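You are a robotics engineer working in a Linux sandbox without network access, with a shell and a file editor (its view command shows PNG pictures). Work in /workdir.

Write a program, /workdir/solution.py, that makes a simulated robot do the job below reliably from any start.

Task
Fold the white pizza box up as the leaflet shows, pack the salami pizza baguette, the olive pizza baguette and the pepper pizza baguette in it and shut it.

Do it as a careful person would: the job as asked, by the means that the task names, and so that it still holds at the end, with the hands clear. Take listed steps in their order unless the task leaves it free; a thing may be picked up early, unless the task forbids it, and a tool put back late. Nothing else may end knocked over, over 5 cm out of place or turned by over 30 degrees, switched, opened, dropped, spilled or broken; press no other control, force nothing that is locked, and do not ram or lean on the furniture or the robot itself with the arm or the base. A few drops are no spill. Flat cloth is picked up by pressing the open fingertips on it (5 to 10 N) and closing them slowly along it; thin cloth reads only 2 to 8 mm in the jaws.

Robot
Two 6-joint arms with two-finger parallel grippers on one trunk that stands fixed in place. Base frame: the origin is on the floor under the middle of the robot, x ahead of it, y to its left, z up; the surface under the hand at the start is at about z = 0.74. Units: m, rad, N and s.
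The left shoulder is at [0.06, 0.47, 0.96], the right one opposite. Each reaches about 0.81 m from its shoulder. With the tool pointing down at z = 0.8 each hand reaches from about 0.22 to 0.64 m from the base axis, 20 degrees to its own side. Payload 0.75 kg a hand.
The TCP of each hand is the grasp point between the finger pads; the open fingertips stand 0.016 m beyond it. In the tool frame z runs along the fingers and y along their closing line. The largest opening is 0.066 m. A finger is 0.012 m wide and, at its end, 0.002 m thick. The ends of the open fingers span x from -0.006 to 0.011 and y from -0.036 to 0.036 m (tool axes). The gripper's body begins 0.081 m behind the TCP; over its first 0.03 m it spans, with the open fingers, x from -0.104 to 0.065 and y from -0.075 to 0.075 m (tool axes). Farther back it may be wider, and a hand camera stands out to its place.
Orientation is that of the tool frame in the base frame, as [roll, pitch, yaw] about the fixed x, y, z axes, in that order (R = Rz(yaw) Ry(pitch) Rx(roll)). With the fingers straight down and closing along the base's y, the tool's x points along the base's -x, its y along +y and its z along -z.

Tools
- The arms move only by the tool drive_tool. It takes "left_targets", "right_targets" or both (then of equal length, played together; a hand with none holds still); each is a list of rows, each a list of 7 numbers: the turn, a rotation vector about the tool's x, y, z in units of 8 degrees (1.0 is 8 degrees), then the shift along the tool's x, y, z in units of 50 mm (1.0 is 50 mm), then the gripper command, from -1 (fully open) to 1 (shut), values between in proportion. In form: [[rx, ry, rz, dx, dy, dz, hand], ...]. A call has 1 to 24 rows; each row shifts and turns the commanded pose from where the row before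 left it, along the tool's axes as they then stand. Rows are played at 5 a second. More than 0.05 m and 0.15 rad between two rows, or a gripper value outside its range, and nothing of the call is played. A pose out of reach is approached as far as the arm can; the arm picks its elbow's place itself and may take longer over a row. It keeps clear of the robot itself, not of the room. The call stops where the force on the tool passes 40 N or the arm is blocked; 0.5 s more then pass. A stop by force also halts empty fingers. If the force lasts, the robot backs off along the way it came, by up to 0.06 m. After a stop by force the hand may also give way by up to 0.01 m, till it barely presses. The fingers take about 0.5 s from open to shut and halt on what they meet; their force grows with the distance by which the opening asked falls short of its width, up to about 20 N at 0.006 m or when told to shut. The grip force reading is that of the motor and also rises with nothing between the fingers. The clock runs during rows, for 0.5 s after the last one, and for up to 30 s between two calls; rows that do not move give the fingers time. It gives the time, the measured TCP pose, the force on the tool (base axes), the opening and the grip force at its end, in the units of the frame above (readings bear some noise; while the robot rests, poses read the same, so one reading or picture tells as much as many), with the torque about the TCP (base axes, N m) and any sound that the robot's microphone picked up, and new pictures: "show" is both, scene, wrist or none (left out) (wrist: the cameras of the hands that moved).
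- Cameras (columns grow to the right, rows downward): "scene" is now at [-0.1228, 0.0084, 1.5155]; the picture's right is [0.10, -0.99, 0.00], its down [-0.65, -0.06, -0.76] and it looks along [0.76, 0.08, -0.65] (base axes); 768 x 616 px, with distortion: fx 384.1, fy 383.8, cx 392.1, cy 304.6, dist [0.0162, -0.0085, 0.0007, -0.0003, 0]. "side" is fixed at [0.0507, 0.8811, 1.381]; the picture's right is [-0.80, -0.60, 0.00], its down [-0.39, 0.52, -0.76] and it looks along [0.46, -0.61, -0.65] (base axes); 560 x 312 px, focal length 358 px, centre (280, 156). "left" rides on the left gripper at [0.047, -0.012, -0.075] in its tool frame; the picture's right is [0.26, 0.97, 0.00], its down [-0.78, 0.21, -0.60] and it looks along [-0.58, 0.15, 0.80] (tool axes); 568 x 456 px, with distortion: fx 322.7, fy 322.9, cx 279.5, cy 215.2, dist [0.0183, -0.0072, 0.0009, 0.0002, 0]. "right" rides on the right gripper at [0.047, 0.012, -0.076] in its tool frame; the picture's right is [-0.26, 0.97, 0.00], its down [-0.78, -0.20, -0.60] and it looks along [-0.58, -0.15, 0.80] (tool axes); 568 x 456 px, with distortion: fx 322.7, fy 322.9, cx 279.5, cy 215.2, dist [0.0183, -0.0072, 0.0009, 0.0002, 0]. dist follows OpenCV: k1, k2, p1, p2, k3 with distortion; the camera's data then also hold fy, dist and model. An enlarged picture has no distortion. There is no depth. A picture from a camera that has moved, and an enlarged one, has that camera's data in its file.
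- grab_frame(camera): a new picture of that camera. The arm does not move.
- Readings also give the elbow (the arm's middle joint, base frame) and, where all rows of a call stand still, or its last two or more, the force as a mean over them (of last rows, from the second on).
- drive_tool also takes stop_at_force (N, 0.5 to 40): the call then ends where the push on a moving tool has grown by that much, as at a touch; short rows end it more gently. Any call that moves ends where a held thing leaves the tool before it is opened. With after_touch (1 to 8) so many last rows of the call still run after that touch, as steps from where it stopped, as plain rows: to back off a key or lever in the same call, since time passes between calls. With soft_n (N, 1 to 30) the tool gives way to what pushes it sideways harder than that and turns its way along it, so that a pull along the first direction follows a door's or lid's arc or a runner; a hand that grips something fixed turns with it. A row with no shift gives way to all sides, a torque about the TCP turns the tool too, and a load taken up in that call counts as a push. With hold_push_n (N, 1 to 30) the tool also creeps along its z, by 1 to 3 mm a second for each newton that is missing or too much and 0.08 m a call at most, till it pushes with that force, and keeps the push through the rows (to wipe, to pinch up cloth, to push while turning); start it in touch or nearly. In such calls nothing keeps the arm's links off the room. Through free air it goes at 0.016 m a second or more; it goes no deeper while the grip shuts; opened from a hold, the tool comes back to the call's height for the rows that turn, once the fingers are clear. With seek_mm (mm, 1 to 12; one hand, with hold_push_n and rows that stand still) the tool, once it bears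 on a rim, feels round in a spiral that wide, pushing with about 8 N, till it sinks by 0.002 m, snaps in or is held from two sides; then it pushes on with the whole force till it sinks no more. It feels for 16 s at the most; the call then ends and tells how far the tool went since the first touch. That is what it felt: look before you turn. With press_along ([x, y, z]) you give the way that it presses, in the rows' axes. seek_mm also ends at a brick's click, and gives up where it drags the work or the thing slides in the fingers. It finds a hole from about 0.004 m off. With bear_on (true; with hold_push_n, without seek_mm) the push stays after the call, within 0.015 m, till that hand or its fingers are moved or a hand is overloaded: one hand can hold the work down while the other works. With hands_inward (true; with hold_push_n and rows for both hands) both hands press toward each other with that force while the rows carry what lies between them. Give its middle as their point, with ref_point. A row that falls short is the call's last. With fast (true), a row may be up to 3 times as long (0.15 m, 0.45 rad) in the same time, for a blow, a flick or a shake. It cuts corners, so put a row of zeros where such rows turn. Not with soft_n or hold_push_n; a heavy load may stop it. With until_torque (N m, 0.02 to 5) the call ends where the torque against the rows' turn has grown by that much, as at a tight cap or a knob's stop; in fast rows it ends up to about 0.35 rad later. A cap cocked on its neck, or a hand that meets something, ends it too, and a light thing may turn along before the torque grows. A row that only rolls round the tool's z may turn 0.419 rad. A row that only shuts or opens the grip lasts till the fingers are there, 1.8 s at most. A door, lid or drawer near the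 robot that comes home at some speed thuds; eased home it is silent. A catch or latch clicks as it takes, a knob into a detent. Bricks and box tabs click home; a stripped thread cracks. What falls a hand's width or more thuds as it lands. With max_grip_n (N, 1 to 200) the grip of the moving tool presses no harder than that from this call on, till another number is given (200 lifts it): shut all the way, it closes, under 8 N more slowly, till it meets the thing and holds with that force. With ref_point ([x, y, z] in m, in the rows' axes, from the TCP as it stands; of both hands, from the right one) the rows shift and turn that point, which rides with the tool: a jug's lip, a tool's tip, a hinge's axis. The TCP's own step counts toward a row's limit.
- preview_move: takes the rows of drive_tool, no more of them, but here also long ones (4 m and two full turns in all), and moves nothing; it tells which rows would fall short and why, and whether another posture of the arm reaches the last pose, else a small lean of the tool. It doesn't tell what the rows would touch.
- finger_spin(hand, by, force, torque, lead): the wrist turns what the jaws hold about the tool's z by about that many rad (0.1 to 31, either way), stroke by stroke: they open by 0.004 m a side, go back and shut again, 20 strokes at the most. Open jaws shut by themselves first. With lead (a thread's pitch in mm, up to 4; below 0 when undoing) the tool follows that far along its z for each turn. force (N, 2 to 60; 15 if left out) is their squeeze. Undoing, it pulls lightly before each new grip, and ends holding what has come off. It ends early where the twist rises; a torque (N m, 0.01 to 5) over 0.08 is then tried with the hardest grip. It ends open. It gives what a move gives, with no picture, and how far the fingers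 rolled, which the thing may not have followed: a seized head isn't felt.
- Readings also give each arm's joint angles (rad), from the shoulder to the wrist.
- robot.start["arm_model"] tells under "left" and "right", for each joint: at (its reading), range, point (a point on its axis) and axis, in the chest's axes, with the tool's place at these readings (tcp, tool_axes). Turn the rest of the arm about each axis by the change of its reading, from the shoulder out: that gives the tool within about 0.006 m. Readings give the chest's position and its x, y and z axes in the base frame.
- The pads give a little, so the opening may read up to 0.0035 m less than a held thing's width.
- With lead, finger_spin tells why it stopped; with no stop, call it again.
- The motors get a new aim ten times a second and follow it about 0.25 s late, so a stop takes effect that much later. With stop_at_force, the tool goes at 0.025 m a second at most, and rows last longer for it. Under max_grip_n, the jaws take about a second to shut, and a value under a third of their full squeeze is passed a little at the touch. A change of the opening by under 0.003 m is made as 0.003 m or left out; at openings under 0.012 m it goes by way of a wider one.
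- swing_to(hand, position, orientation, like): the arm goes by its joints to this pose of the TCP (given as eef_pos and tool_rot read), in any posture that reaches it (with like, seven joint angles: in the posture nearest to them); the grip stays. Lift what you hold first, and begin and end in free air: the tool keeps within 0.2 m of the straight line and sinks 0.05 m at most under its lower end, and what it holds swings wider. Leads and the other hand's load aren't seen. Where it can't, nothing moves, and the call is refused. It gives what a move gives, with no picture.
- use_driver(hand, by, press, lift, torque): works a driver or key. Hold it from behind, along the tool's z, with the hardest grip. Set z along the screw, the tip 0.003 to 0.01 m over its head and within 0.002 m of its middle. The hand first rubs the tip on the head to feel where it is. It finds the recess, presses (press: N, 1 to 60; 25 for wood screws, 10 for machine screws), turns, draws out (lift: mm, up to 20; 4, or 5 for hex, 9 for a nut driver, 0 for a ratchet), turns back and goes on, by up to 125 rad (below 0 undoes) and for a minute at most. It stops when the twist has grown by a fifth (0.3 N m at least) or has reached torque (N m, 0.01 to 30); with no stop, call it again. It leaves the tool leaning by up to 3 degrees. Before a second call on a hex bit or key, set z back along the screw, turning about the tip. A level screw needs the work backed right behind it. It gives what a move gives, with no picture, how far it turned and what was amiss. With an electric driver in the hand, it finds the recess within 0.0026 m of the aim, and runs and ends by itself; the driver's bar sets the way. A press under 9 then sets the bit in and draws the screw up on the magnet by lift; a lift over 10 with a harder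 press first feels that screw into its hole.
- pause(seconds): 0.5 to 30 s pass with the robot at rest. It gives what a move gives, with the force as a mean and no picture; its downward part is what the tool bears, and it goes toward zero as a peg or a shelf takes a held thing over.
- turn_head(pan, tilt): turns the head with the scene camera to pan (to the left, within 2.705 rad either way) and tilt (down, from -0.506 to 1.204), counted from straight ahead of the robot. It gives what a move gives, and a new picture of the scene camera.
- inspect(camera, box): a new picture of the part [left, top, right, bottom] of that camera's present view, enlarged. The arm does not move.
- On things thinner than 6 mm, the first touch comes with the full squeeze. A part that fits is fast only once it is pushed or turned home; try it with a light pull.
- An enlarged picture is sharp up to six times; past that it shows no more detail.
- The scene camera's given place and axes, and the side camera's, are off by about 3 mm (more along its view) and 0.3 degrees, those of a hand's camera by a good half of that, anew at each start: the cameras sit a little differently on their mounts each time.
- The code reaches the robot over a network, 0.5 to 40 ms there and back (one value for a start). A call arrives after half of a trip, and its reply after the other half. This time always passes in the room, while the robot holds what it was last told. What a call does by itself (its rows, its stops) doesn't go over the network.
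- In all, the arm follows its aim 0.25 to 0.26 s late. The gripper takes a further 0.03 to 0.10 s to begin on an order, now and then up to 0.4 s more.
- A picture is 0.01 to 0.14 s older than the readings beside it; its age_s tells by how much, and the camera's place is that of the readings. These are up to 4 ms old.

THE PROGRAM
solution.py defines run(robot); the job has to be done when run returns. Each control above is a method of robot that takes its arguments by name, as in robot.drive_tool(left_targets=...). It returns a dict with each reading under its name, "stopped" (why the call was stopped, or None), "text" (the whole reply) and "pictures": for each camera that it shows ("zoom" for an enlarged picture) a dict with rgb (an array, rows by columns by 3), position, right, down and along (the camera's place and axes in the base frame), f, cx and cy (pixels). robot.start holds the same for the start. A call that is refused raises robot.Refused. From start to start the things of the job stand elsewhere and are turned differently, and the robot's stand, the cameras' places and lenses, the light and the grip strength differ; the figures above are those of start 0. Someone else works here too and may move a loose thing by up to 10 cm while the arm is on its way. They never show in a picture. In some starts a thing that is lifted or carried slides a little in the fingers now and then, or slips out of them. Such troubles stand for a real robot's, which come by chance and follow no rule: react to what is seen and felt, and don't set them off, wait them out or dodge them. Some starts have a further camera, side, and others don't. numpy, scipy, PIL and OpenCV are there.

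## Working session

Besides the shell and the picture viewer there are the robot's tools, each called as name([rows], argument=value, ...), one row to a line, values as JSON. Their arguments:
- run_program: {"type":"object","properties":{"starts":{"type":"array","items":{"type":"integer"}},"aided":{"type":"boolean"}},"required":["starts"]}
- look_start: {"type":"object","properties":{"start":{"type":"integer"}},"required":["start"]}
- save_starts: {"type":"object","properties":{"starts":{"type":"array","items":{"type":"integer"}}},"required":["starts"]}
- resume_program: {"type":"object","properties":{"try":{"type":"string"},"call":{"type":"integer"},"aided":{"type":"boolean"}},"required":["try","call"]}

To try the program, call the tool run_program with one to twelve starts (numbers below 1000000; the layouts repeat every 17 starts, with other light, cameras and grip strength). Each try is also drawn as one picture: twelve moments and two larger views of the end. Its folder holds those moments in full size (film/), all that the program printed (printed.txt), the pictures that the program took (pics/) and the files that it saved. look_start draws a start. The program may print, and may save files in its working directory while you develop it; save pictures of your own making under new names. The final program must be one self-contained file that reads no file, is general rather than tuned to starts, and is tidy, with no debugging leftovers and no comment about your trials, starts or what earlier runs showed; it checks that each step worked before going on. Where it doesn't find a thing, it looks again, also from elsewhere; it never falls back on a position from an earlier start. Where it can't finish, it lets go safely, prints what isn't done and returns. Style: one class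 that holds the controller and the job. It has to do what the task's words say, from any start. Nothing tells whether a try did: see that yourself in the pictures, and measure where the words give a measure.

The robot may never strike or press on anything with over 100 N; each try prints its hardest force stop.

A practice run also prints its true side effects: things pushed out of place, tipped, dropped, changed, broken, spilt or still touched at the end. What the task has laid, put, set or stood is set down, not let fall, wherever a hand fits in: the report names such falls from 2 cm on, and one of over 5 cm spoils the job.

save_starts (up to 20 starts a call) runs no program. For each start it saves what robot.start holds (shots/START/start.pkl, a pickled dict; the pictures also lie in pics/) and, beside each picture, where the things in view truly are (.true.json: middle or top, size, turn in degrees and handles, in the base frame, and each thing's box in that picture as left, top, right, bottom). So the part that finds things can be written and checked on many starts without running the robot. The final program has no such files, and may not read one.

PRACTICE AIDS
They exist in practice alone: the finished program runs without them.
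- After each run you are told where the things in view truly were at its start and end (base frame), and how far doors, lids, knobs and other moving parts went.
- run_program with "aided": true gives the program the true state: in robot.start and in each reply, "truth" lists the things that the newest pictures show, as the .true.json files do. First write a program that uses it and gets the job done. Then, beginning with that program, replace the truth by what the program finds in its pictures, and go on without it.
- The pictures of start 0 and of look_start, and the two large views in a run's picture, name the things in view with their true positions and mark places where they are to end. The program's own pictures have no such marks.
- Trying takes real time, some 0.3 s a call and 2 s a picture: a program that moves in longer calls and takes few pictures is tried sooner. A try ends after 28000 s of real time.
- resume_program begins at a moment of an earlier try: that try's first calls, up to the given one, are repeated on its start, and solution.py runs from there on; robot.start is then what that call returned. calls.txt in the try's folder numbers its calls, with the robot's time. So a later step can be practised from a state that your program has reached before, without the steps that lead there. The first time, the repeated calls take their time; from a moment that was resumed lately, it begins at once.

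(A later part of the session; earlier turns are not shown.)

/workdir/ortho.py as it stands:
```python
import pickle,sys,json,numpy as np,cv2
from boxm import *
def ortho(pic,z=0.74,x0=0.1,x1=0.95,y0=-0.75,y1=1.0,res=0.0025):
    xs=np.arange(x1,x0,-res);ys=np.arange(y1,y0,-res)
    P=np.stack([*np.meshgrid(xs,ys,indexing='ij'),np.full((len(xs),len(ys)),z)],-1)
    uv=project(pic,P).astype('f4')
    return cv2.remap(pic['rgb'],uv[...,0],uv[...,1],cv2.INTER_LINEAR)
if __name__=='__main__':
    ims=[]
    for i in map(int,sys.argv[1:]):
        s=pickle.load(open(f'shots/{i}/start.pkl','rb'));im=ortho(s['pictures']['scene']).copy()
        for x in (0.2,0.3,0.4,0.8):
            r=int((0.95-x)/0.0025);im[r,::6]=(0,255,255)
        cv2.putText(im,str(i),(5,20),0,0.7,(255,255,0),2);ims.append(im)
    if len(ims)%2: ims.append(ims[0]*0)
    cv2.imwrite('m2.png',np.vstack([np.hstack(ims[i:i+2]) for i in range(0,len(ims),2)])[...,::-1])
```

View /workdir/m1.png

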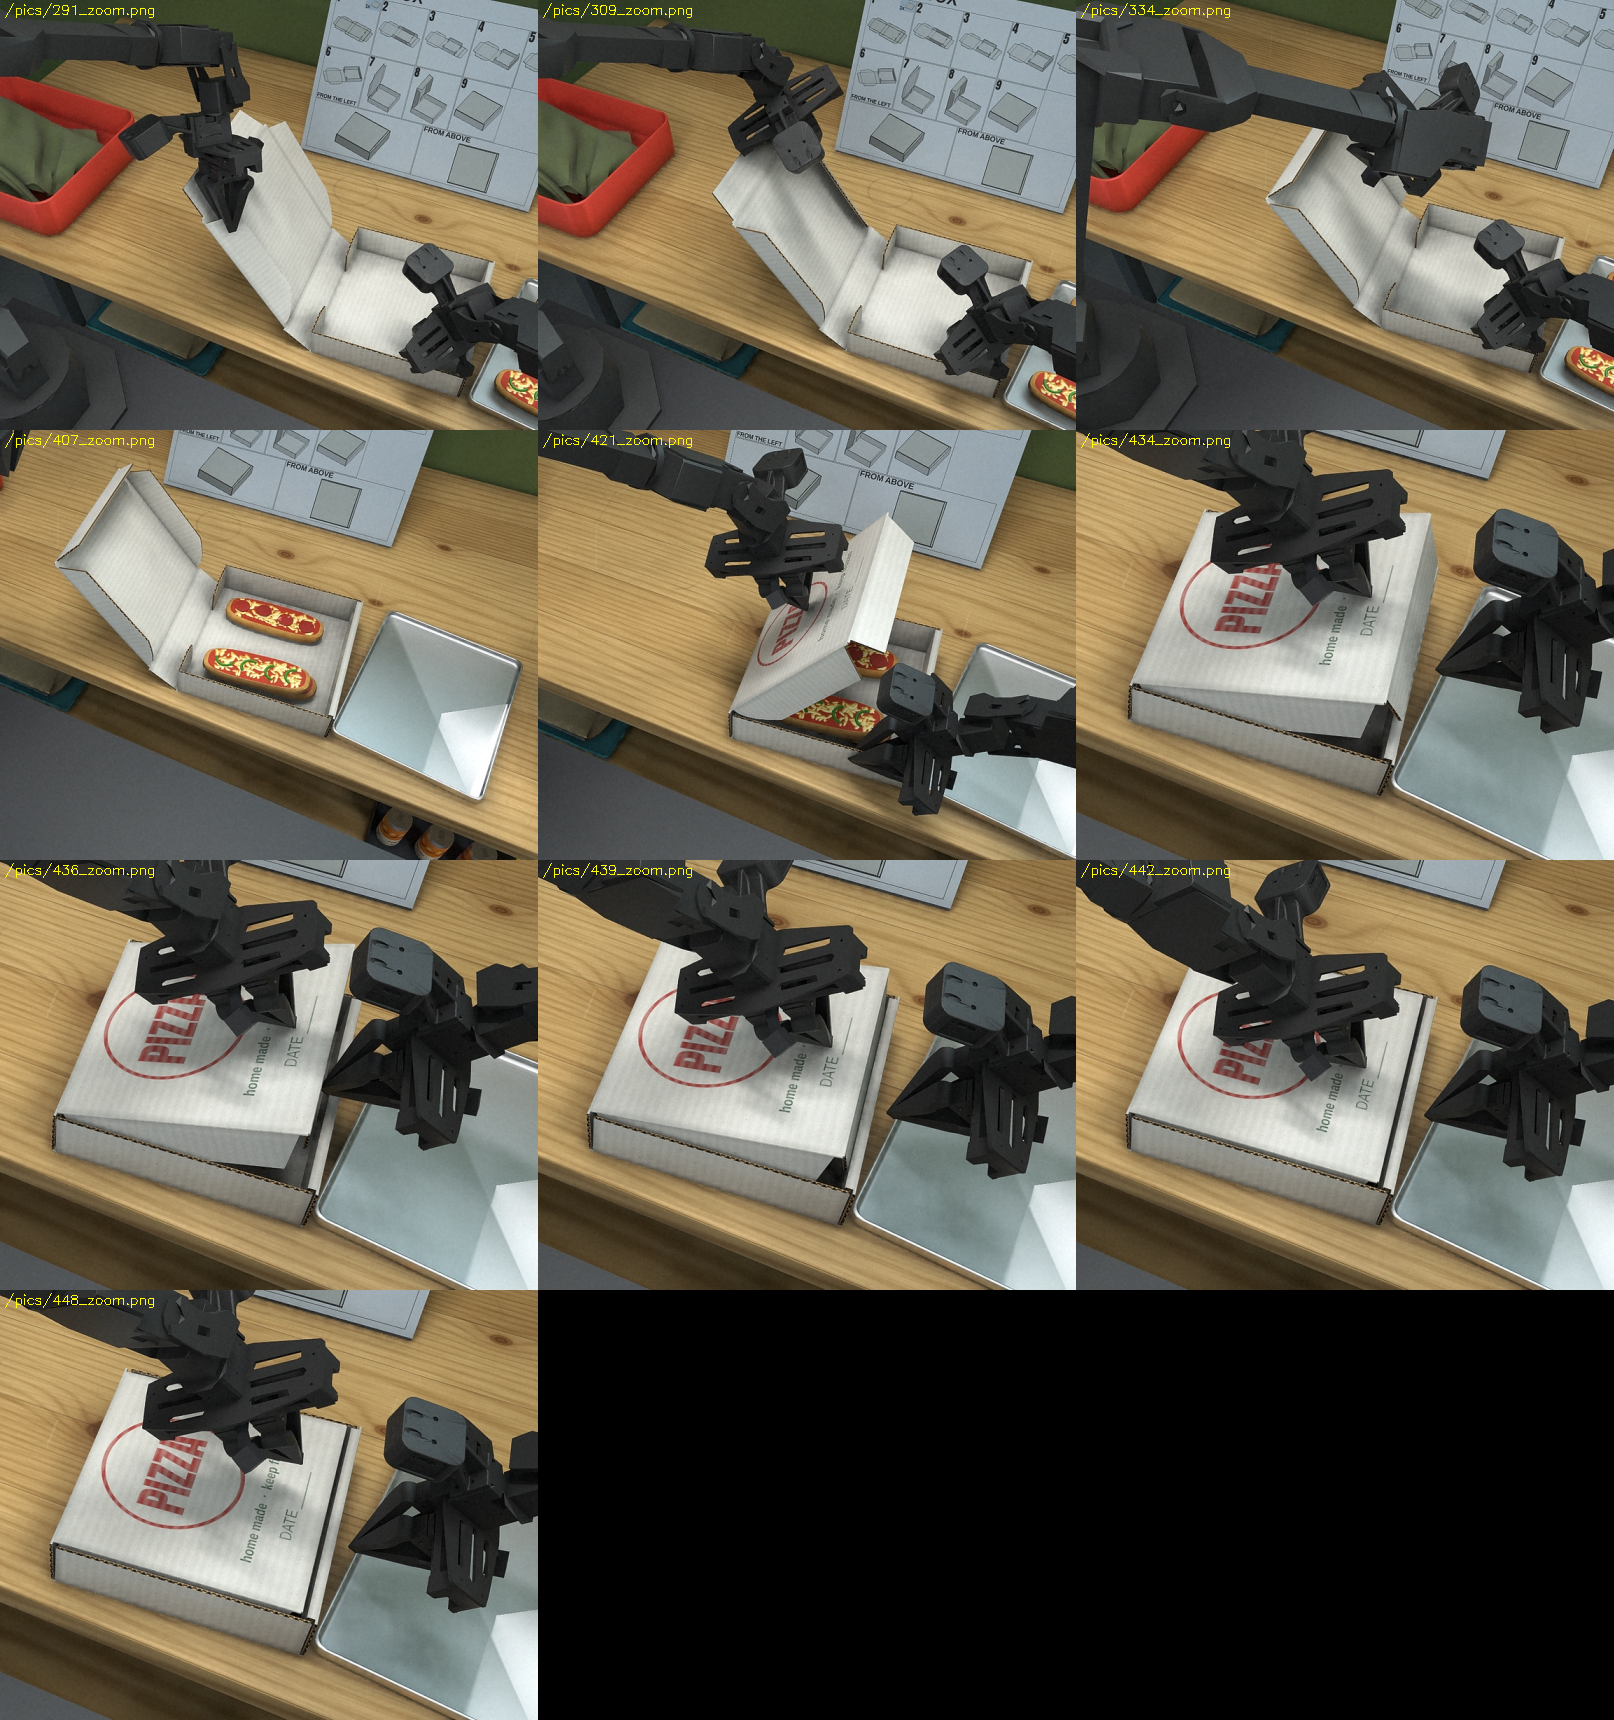

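```bash
cd /workdir; ls; wc -l solution.py core.py boxm.py cal1.py dry.py ortho.py
```

```text
__pycache__
body.py
boxm.py
cal1.py
core.py
dev.py
dry.py
exp_near.py
geo0.py
id1.py
id2.py
id3.py
id4.py
id5.py
id6.py
id7.py
kin.py
last.sh
lay.py
m1.png
m2.png
montage.py
ortho.py
pics
runs
shots
sol_front.py
sol_main.py
solution.py
start0
  268 solution.py
  199 core.py
   65 boxm.py
   57 cal1.py
   62 dry.py
   16 ortho.py
  667 total
```

```bash
cd /workdir; cat core.py
```

```text
import numpy as np, cv2, kin
from scipy.spatial.transform import Rotation as Rot
from boxm import *
np.set_printoptions(precision=1,suppress=True,linewidth=170)
DOWN=np.diag([-1.,1,-1])
def Rz(a): return Rot.from_euler('z',a,degrees=True).as_matrix()
def Ry(a): return Rot.from_euler('y',a,degrees=True).as_matrix()
def Rx(a): return Rot.from_euler('x',a,degrees=True).as_matrix()
def sind(a): return np.sin(np.radians(a))
def cosd(a): return np.cos(np.radians(a))
def V(*a): return np.array(a,float)
def grip(w): return float(np.clip(1-2*w/0.066,-1,1))
def rotvec(R): return Rot.from_matrix(R).as_rotvec()
def rotmat(w): return Rot.from_rotvec(w).as_matrix()
LO=V(-3.0,-1.75,0.2,-3.0,0.05,-3.0);HI=V(3.0,1.21,3.0,3.0,2.17,3.0)
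def lagmodel(q,way):
    d=kin.L1*np.sin(q[1]+kin.A1)+kin.L2*np.sin(q[1]+q[2])-0.42
    return np.radians(V(0,-0.42-3.6*d,0.15+1.9*d,0,-0.15-1.3*d,0)+way*V(0.15,0.95+2.1*d,0.45,0.25,0.3,0.2))
SHORT={'left side':'LS','right side':'RS','left front ear':'LF','right front ear':'RF','left back ear':'LB','right back ear':'RB','front wall':'FW','wall top':'WT','inner wall':'IW','back wall':'BW','lid':'LID','left lid wing':'LW','right lid wing':'RW','lid flap':'FL'}
TIP=V(0.002,0,0.016)
def finger(sg,w,back=0.,out=0.): return V(0.002,sg*(w/2+out),0.016-back)
class Abort(Exception): pass
class Arm:
    def __init__(a,job,h):
        a.job=job;a.h=h;a.way=np.zeros(6);a.bias=(np.zeros(3),np.eye(3));a.extra=np.zeros(6);a.lost=False
        a.w=a.width;a.sync()
    def read(a,k): return a.job.now[a.h+'_'+k]
    @property
    def width(a): return a.read('grip_width')
    @property
    def joints(a): return np.delete(a.read('joint angles'),2)
    def reading(a): return np.array(a.read('eef_pos')),Rot.from_euler('xyz',a.read('tool_rot')).as_matrix()
    def sync(a): a.sent=a.reading();a.aim=a.reading();a.q=a.solve(*a.aim,check=False);a.ext=a.q.copy();a.way=np.zeros(6);a.extra=np.zeros(6);a.lead=np.zeros(6);a.lost=False
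    def solve(a,p,R,check=True):
        q=kin.ik(a.h,p,R)
        if check and (q is None or (q<LO).any() or (q>HI).any()): raise Abort('out of reach %s %s %s'%(a.h,p*1000,q if q is None else np.degrees(q)))
        return q
    # box frame <-> read frame
    def toread(a,P,Q,pt):
        j=a.job;R=j.B@Q;return j.c+j.B@np.array(P)-R@pt-a.bias[0],a.bias[1].T@R
    def frombox(a,pose,pt=TIP):
        j=a.job;R=a.bias[1]@pose[1];return j.B.T@(pose[0]+a.bias[0]+R@pt-j.c),j.B.T@R
    def at(a,pt=TIP): return a.frombox(a.reading(),pt)
    def aimed(a,pt=TIP): return a.frombox(a.aim,pt)
    def line(a,keys,pt=TIP,step=0.025,astep=5.5):
        """keys: (P,Q,w) in the box frame -> read poses"""
        (p,R),w0=a.aimed(pt),a.w;out=[]
        for P,Q,w in keys:
            P=p if P is None else np.array(P,float);Q=R if Q is None else Q;w=w0 if w is None else w
            v=rotvec(R.T@Q);n=int(max(1,np.ceil(np.linalg.norm(P-p)/step),np.ceil(np.degrees(np.linalg.norm(v))/astep)))
            out+=[(*a.toread(p+(P-p)*k/n,R@rotmat(v*k/n),pt),w0+(w-w0)*k/n) for k in range(1,n+1)]
            p,R,w0=P,Q,w
        return out
    def rows(a,poses,lead=True):
        out=[]
        for p,R,w in poses:
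            q=a.solve(p,R);d=q-a.ext
            if lead is True:
                flip=(d*a.way<=0)&(np.abs(d)>np.radians(0.06));a.way=np.where(flip,np.sign(d),a.way);a.ext=np.where(d*a.way>0,q,a.ext)
                a.lead=lagmodel(q,a.way)+a.extra
            else: a.ext=q
            a.q=q;a.aim=(p,R);a.w=w
            P,Q=kin.fk(a.h,q+a.lead)
            p0,R0=a.sent;v=rotvec(R0.T@Q);n=int(max(1,np.ceil(np.linalg.norm(P-p0)/0.049),np.ceil(np.linalg.norm(v)/0.148)))
            for k in range(n): out.append([float(x) for x in (*(v/n/np.radians(8)),*((R0@rotmat(v*k/n)).T@(P-p0)/n/0.05),grip(w))])
            a.sent=(P,Q)
        return out
    def play(a,poses,lead=True,**kw):
        for p,R,w in poses: a.solve(p,R)
        rows=a.rows(poses,lead);j=a.job
        for i in range(0,len(rows),24):
            k=dict(kw)
            if i+24<len(rows): k.pop('show',None)
            j.take(j.r.drive_tool(**{a.h+'_targets':rows[i:i+24]},**k))
            if j.now['stopped']: a.sync();return False
            if 'out of reach' in j.now['text']: raise Abort('short')
        return True
    def path(a,keys,pt=TIP,step=0.025,astep=5.5,**kw): return a.play(a.line(keys,pt,step,astep),**kw)
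    def go(a,P=None,Q=None,w=None,**kw): return a.path([(P,Q,w)],**kw)
    def shift(a,d,w=None,**kw): return a.go(a.aimed()[0]+d,None,w,**kw)
    def err(a):
        p,R=a.reading();return a.job.B.T@(p+R@TIP-a.aim[0]-a.aim[1]@TIP)
    def free(a,P=None,Q=None,w=None,pt=TIP,via=(),tol=0.0015,atol=0.6,tries=3,**kw):
        if a.lost: a.resync()
        poses=a.line(list(via)+[(P,Q,w)],pt)
        if len(poses)>1:
            (p,R,_),(p1,R1,w1)=poses[-2:];v=rotvec(R.T@R1)
            poses[-1:]=[(p+(p1-p)*k,R@rotmat(v*k),w1) for k in (.6,.88,1)]
        if len(poses)>6: a.extra*=0
        es=[]
        if not a.play(poses,**kw): raise Abort('stopped')
        for k in range(tries+1):
            ang=np.degrees(np.linalg.norm(rotvec(a.reading()[1].T@a.aim[1])));es.append(np.r_[a.err()*1000,ang])
            if k==tries or np.linalg.norm(a.err())<tol and ang<atol: break
            e=a.q-a.solve(*a.reading(),check=False);e=np.where(np.abs(e)>np.radians(0.07),e,0)
            back=e*a.way<0
            a.extra=np.clip(a.extra+np.where(back,-0.3*np.sign(e)*np.abs(lagmodel(a.q,1)-lagmodel(a.q,0)),0.9*e),-0.025,0.025)
            a.way=np.where(e!=0,np.sign(e),a.way);a.ext=a.q.copy();a.play(a.still(1))
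        if a.job.verbose: a.job.log('   free',*es)
    def resync(a):
        j=a.job;p,R=a.reading()
        j.take(j.r.swing_to(hand=a.h,position=[float(x) for x in p],orientation=[float(x) for x in a.read('tool_rot')],like=a.read('joint angles')));a.sync()
    def press(a,pt,depth=0.006,z0=None):
        """lower until the aim lies `depth` under where the tool rests"""
        for k in range(5):
            e=a.err()[2]
            if k and abs(e-depth)<0.0012: break
            a.shift(V(0,0,-(depth-e)) if k or z0 is None else V(0,0,z0-depth-a.aimed(pt)[0][2]),step=0.004)
    def push(a,poses,force,way=(0,0,-1),**kw):
        u=a.sent[1].T@a.job.B@np.array(way,float)
        a.lost=True
        return a.play(poses,lead='keep',hold_push_n=force,press_along=[float(x) for x in u],**kw)
    def carry(a,x,y,yaw,lift=0.002):
        j=a.job;p,R=a.aim;c=j.c.copy();y0=np.degrees(np.arctan2(j.B[1,0],j.B[0,0]));d=V(x,y,c[2])-c
        n=int(max(2,np.linalg.norm(d)/0.008,abs(yaw-y0)/2))
        a.play([(c+d*k+Rz((yaw-y0)*k)@(p-c),Rz((yaw-y0)*k)@R,a.w) for k in np.linspace(0,1,n+1)[1:]]);j.c=c+d;j.B=Rz(yaw)
    def still(a,n,w=None): return [(*a.aim,a.w if w is None else w)]*n
    def rep(a,tag=''):
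        j=a.job;w=a.width
        j.log(tag,'| t %.0f'%j.now['time_s'],'y-',a.at(finger(-1,w))[0]*1000,'y+',a.at(finger(1,w))[0]*1000,'w %.1f'%(w*1000),'gf',a.read('gripper_force'),'e',a.err()*1000,'F',j.B.T@a.read('contact_force'),'|',j.state())
    def calib(a,keep=None):
        import cal1;j=a.job
        pic=j.grab(a.h);m=np.ones(len(cal1.PTS),bool) if keep is None else keep(cal1.PTS)
        (c1,R1),nin,n,e,sd=cal1.fit(pic,cal1.PTS[m]@j.B.T+j.c,cal1.NRM[m]@j.B.T)
        c0,R0=cam_pose(pic);D=R1@R0.T;p=a.reading()[0];b=c1+D@(p-c0)-p;a.bias=(b*V(1,1,0),D)
        j.log('calib',nin,n,sd[:3]*1000,j.B.T@b*1000,j.B.T@np.degrees(rotvec(D)))
class Core:
    verbose=False
    def __init__(s,robot):
        s.r=robot;s.now=robot.start;s.T={};s.f=open('log.txt','w');s.cam={};s.rec=[];s.take(robot.start)
        s.L=Arm(s,'left');s.R=Arm(s,'right');s.c=V(0,0,.74);s.B=np.eye(3)
    def log(s,*a): print(*a,file=s.f,flush=True)
    def take(s,r):
        if 'left_eef_pos' in r: s.now=r
        for t in r.get('truth') or []: s.T[t['name']]=t
        s.seen=[t['name'] for t in r.get('truth') or []]
        for k,p in (r.get('pictures') or {}).items(): s.cam[k]=p
        if hasattr(s,'R') and 'left_eef_pos' in r: s.rec.append((r['time_s'],[(kin.ik(a.h,*a.sent),a.joints,np.r_[a.read('contact_force'),a.read('torque')],a.way.copy(),a.reading()) for a in (s.L,s.R)]))
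        extra=[l for l in r['text'].split('\n') if l and not l.startswith(('left_','right_','time_s','chest','head pan','left joints','right joints','stops so'))]
        if extra and 'left_eef_pos' in r and r is not s.r.start: s.log('   text:',' / '.join(extra)[:260])
        return r
    def box(s): s.c,s.B=true_box({k:v for k,v in s.T.items() if k in s.seen or k=='white pizza box'})
    def ang(s,n): return s.T['white pizza box '+n]['now']
    def state(s):
        b=s.T['white pizza box'];d=s.B.T@(np.array(b['centre'])-s.c)*1000
        a=' '.join('%s %.0f'%(v,s.ang(k)) for k,v in SHORT.items() if 'white pizza box '+k in s.seen and abs(s.ang(k))>0.5)
        return 'box %.0f %.0f %.0f y%.0f t%.0f %s'%(*d,b['yaw'],b['tilt'],a)
    def zoom(s,P=(0,0,0.03),half=80,cam='scene'):
        u,v=project(s.cam[cam],s.c+s.B@np.array(P));H,W=(616,768) if cam=='scene' else (456,568)
        u=np.clip(u,half,W-half);v=np.clip(v,half*.8,H-half*.8)
        return s.take(s.r.inspect(camera=cam,box=[int(u-half),int(v-half*.8),int(u+half),int(v+half*.8)]))['pictures']['zoom']
    def head(s,pan,tilt): s.take(s.r.turn_head(pan=pan,tilt=tilt))
    def grab(s,cam): return s.take(s.r.grab_frame(camera=cam))['pictures'][cam]
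    def pause(s,t): s.take(s.r.pause(seconds=t))
def main(cls,robot):
    j=cls(robot)
    try: j.run()
    except Abort as e: j.log('ABORT',e);print('ABORT',e)
    import pickle;pickle.dump(j.rec,open('rec.pkl','wb'))
def lean(job,h,P,tilt,spin=0):
    """tool pointing away from the shoulder, in the box frame"""
    d=job.c+job.B@np.array(P)-kin.SH[h]
    return job.B.T@Rz(np.degrees(np.arctan2(d[1],d[0])))@Ry(-tilt)@DOWN@Rz(spin)
def staged(cls,robot,stages,stop=None):
    """dev only: run the stages, saving the state after each so that resume_program can go on from there"""
    import pickle,glob,traceback
    j=cls(robot);key=lambda r:'state_%.1f_%.4f_%.4f.pkl'%(r['time_s'],r['left_eef_pos'][0],r['right_eef_pos'][1]);done=[]
    if robot.start['time_s']>0.5:
        best=None
        for f in glob.glob('/workdir/runs/*/state_*.pkl'):
            t,a,b=map(float,f.split('state_')[1][:-4].split('_'));e=abs(t-robot.start['time_s'])/3+abs(a-robot.start['left_eef_pos'][0])*300+abs(b-robot.start['right_eef_pos'][1])*300
            if best is None or e<best[0]: best=(e,f)
        j.log('resume',best);d,l,r,done=pickle.load(open(best[1],'rb'));T=j.T;j.__dict__.update(d);j.T.update(T);j.L.__dict__.update(l);j.R.__dict__.update(r)
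    try:
        for n in stages:
            if n in done: continue
            getattr(j,n)();done.append(n)
            d={k:v for k,v in j.__dict__.items() if k not in('r','now','f','rec','L','R','seen','cam')};d['cam']={k:{a:b for a,b in v.items() if a!='rgb'} for k,v in j.cam.items()}
            pickle.dump((d,*[{k:v for k,v in a.__dict__.items() if k!='job'} for a in (j.L,j.R)],done),open(key(j.now),'wb'));j.log('== %s done at %.1f'%(n,j.now['time_s']))
    except Abort as e: j.log('ABORT',e);print('ABORT',e)
    except Exception: j.log(traceback.format_exc());print('ERR')
def upright(job,h,P,Q):
    """Q leaned toward the shoulder no more than the reach asks"""
    d=job.c+job.B@np.array(P)-kin.SH[h];u=job.B.T@V(d[1],-d[0],0)/np.hypot(d[0],d[1]);L=kin.L3+0.016
    for t in np.arange(0,60,0.5):
        R=rotmat(u*np.radians(t))@Q
        if np.linalg.norm(d-L*job.B@R[:,2])<0.583: break
    return R
def both(j,L,R,**kw):
    for a,ps in((j.L,L),(j.R,R)):
        for p,Q,w in ps: a.solve(p,Q)
    rl,rr=[],[]
    for l,r in zip(L,R):
        x,y=j.L.rows([l]),j.R.rows([r]);n=max(len(x),len(y))
        rl+=x+[[0.]*6+x[-1][6:]]*(n-len(x));rr+=y+[[0.]*6+y[-1][6:]]*(n-len(y))
    for i in range(0,len(rl),24):
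        j.take(j.r.drive_tool(left_targets=rl[i:i+24],right_targets=rr[i:i+24],**kw))
        if j.now['stopped']: j.L.sync();j.R.sync();return False
    return True
```

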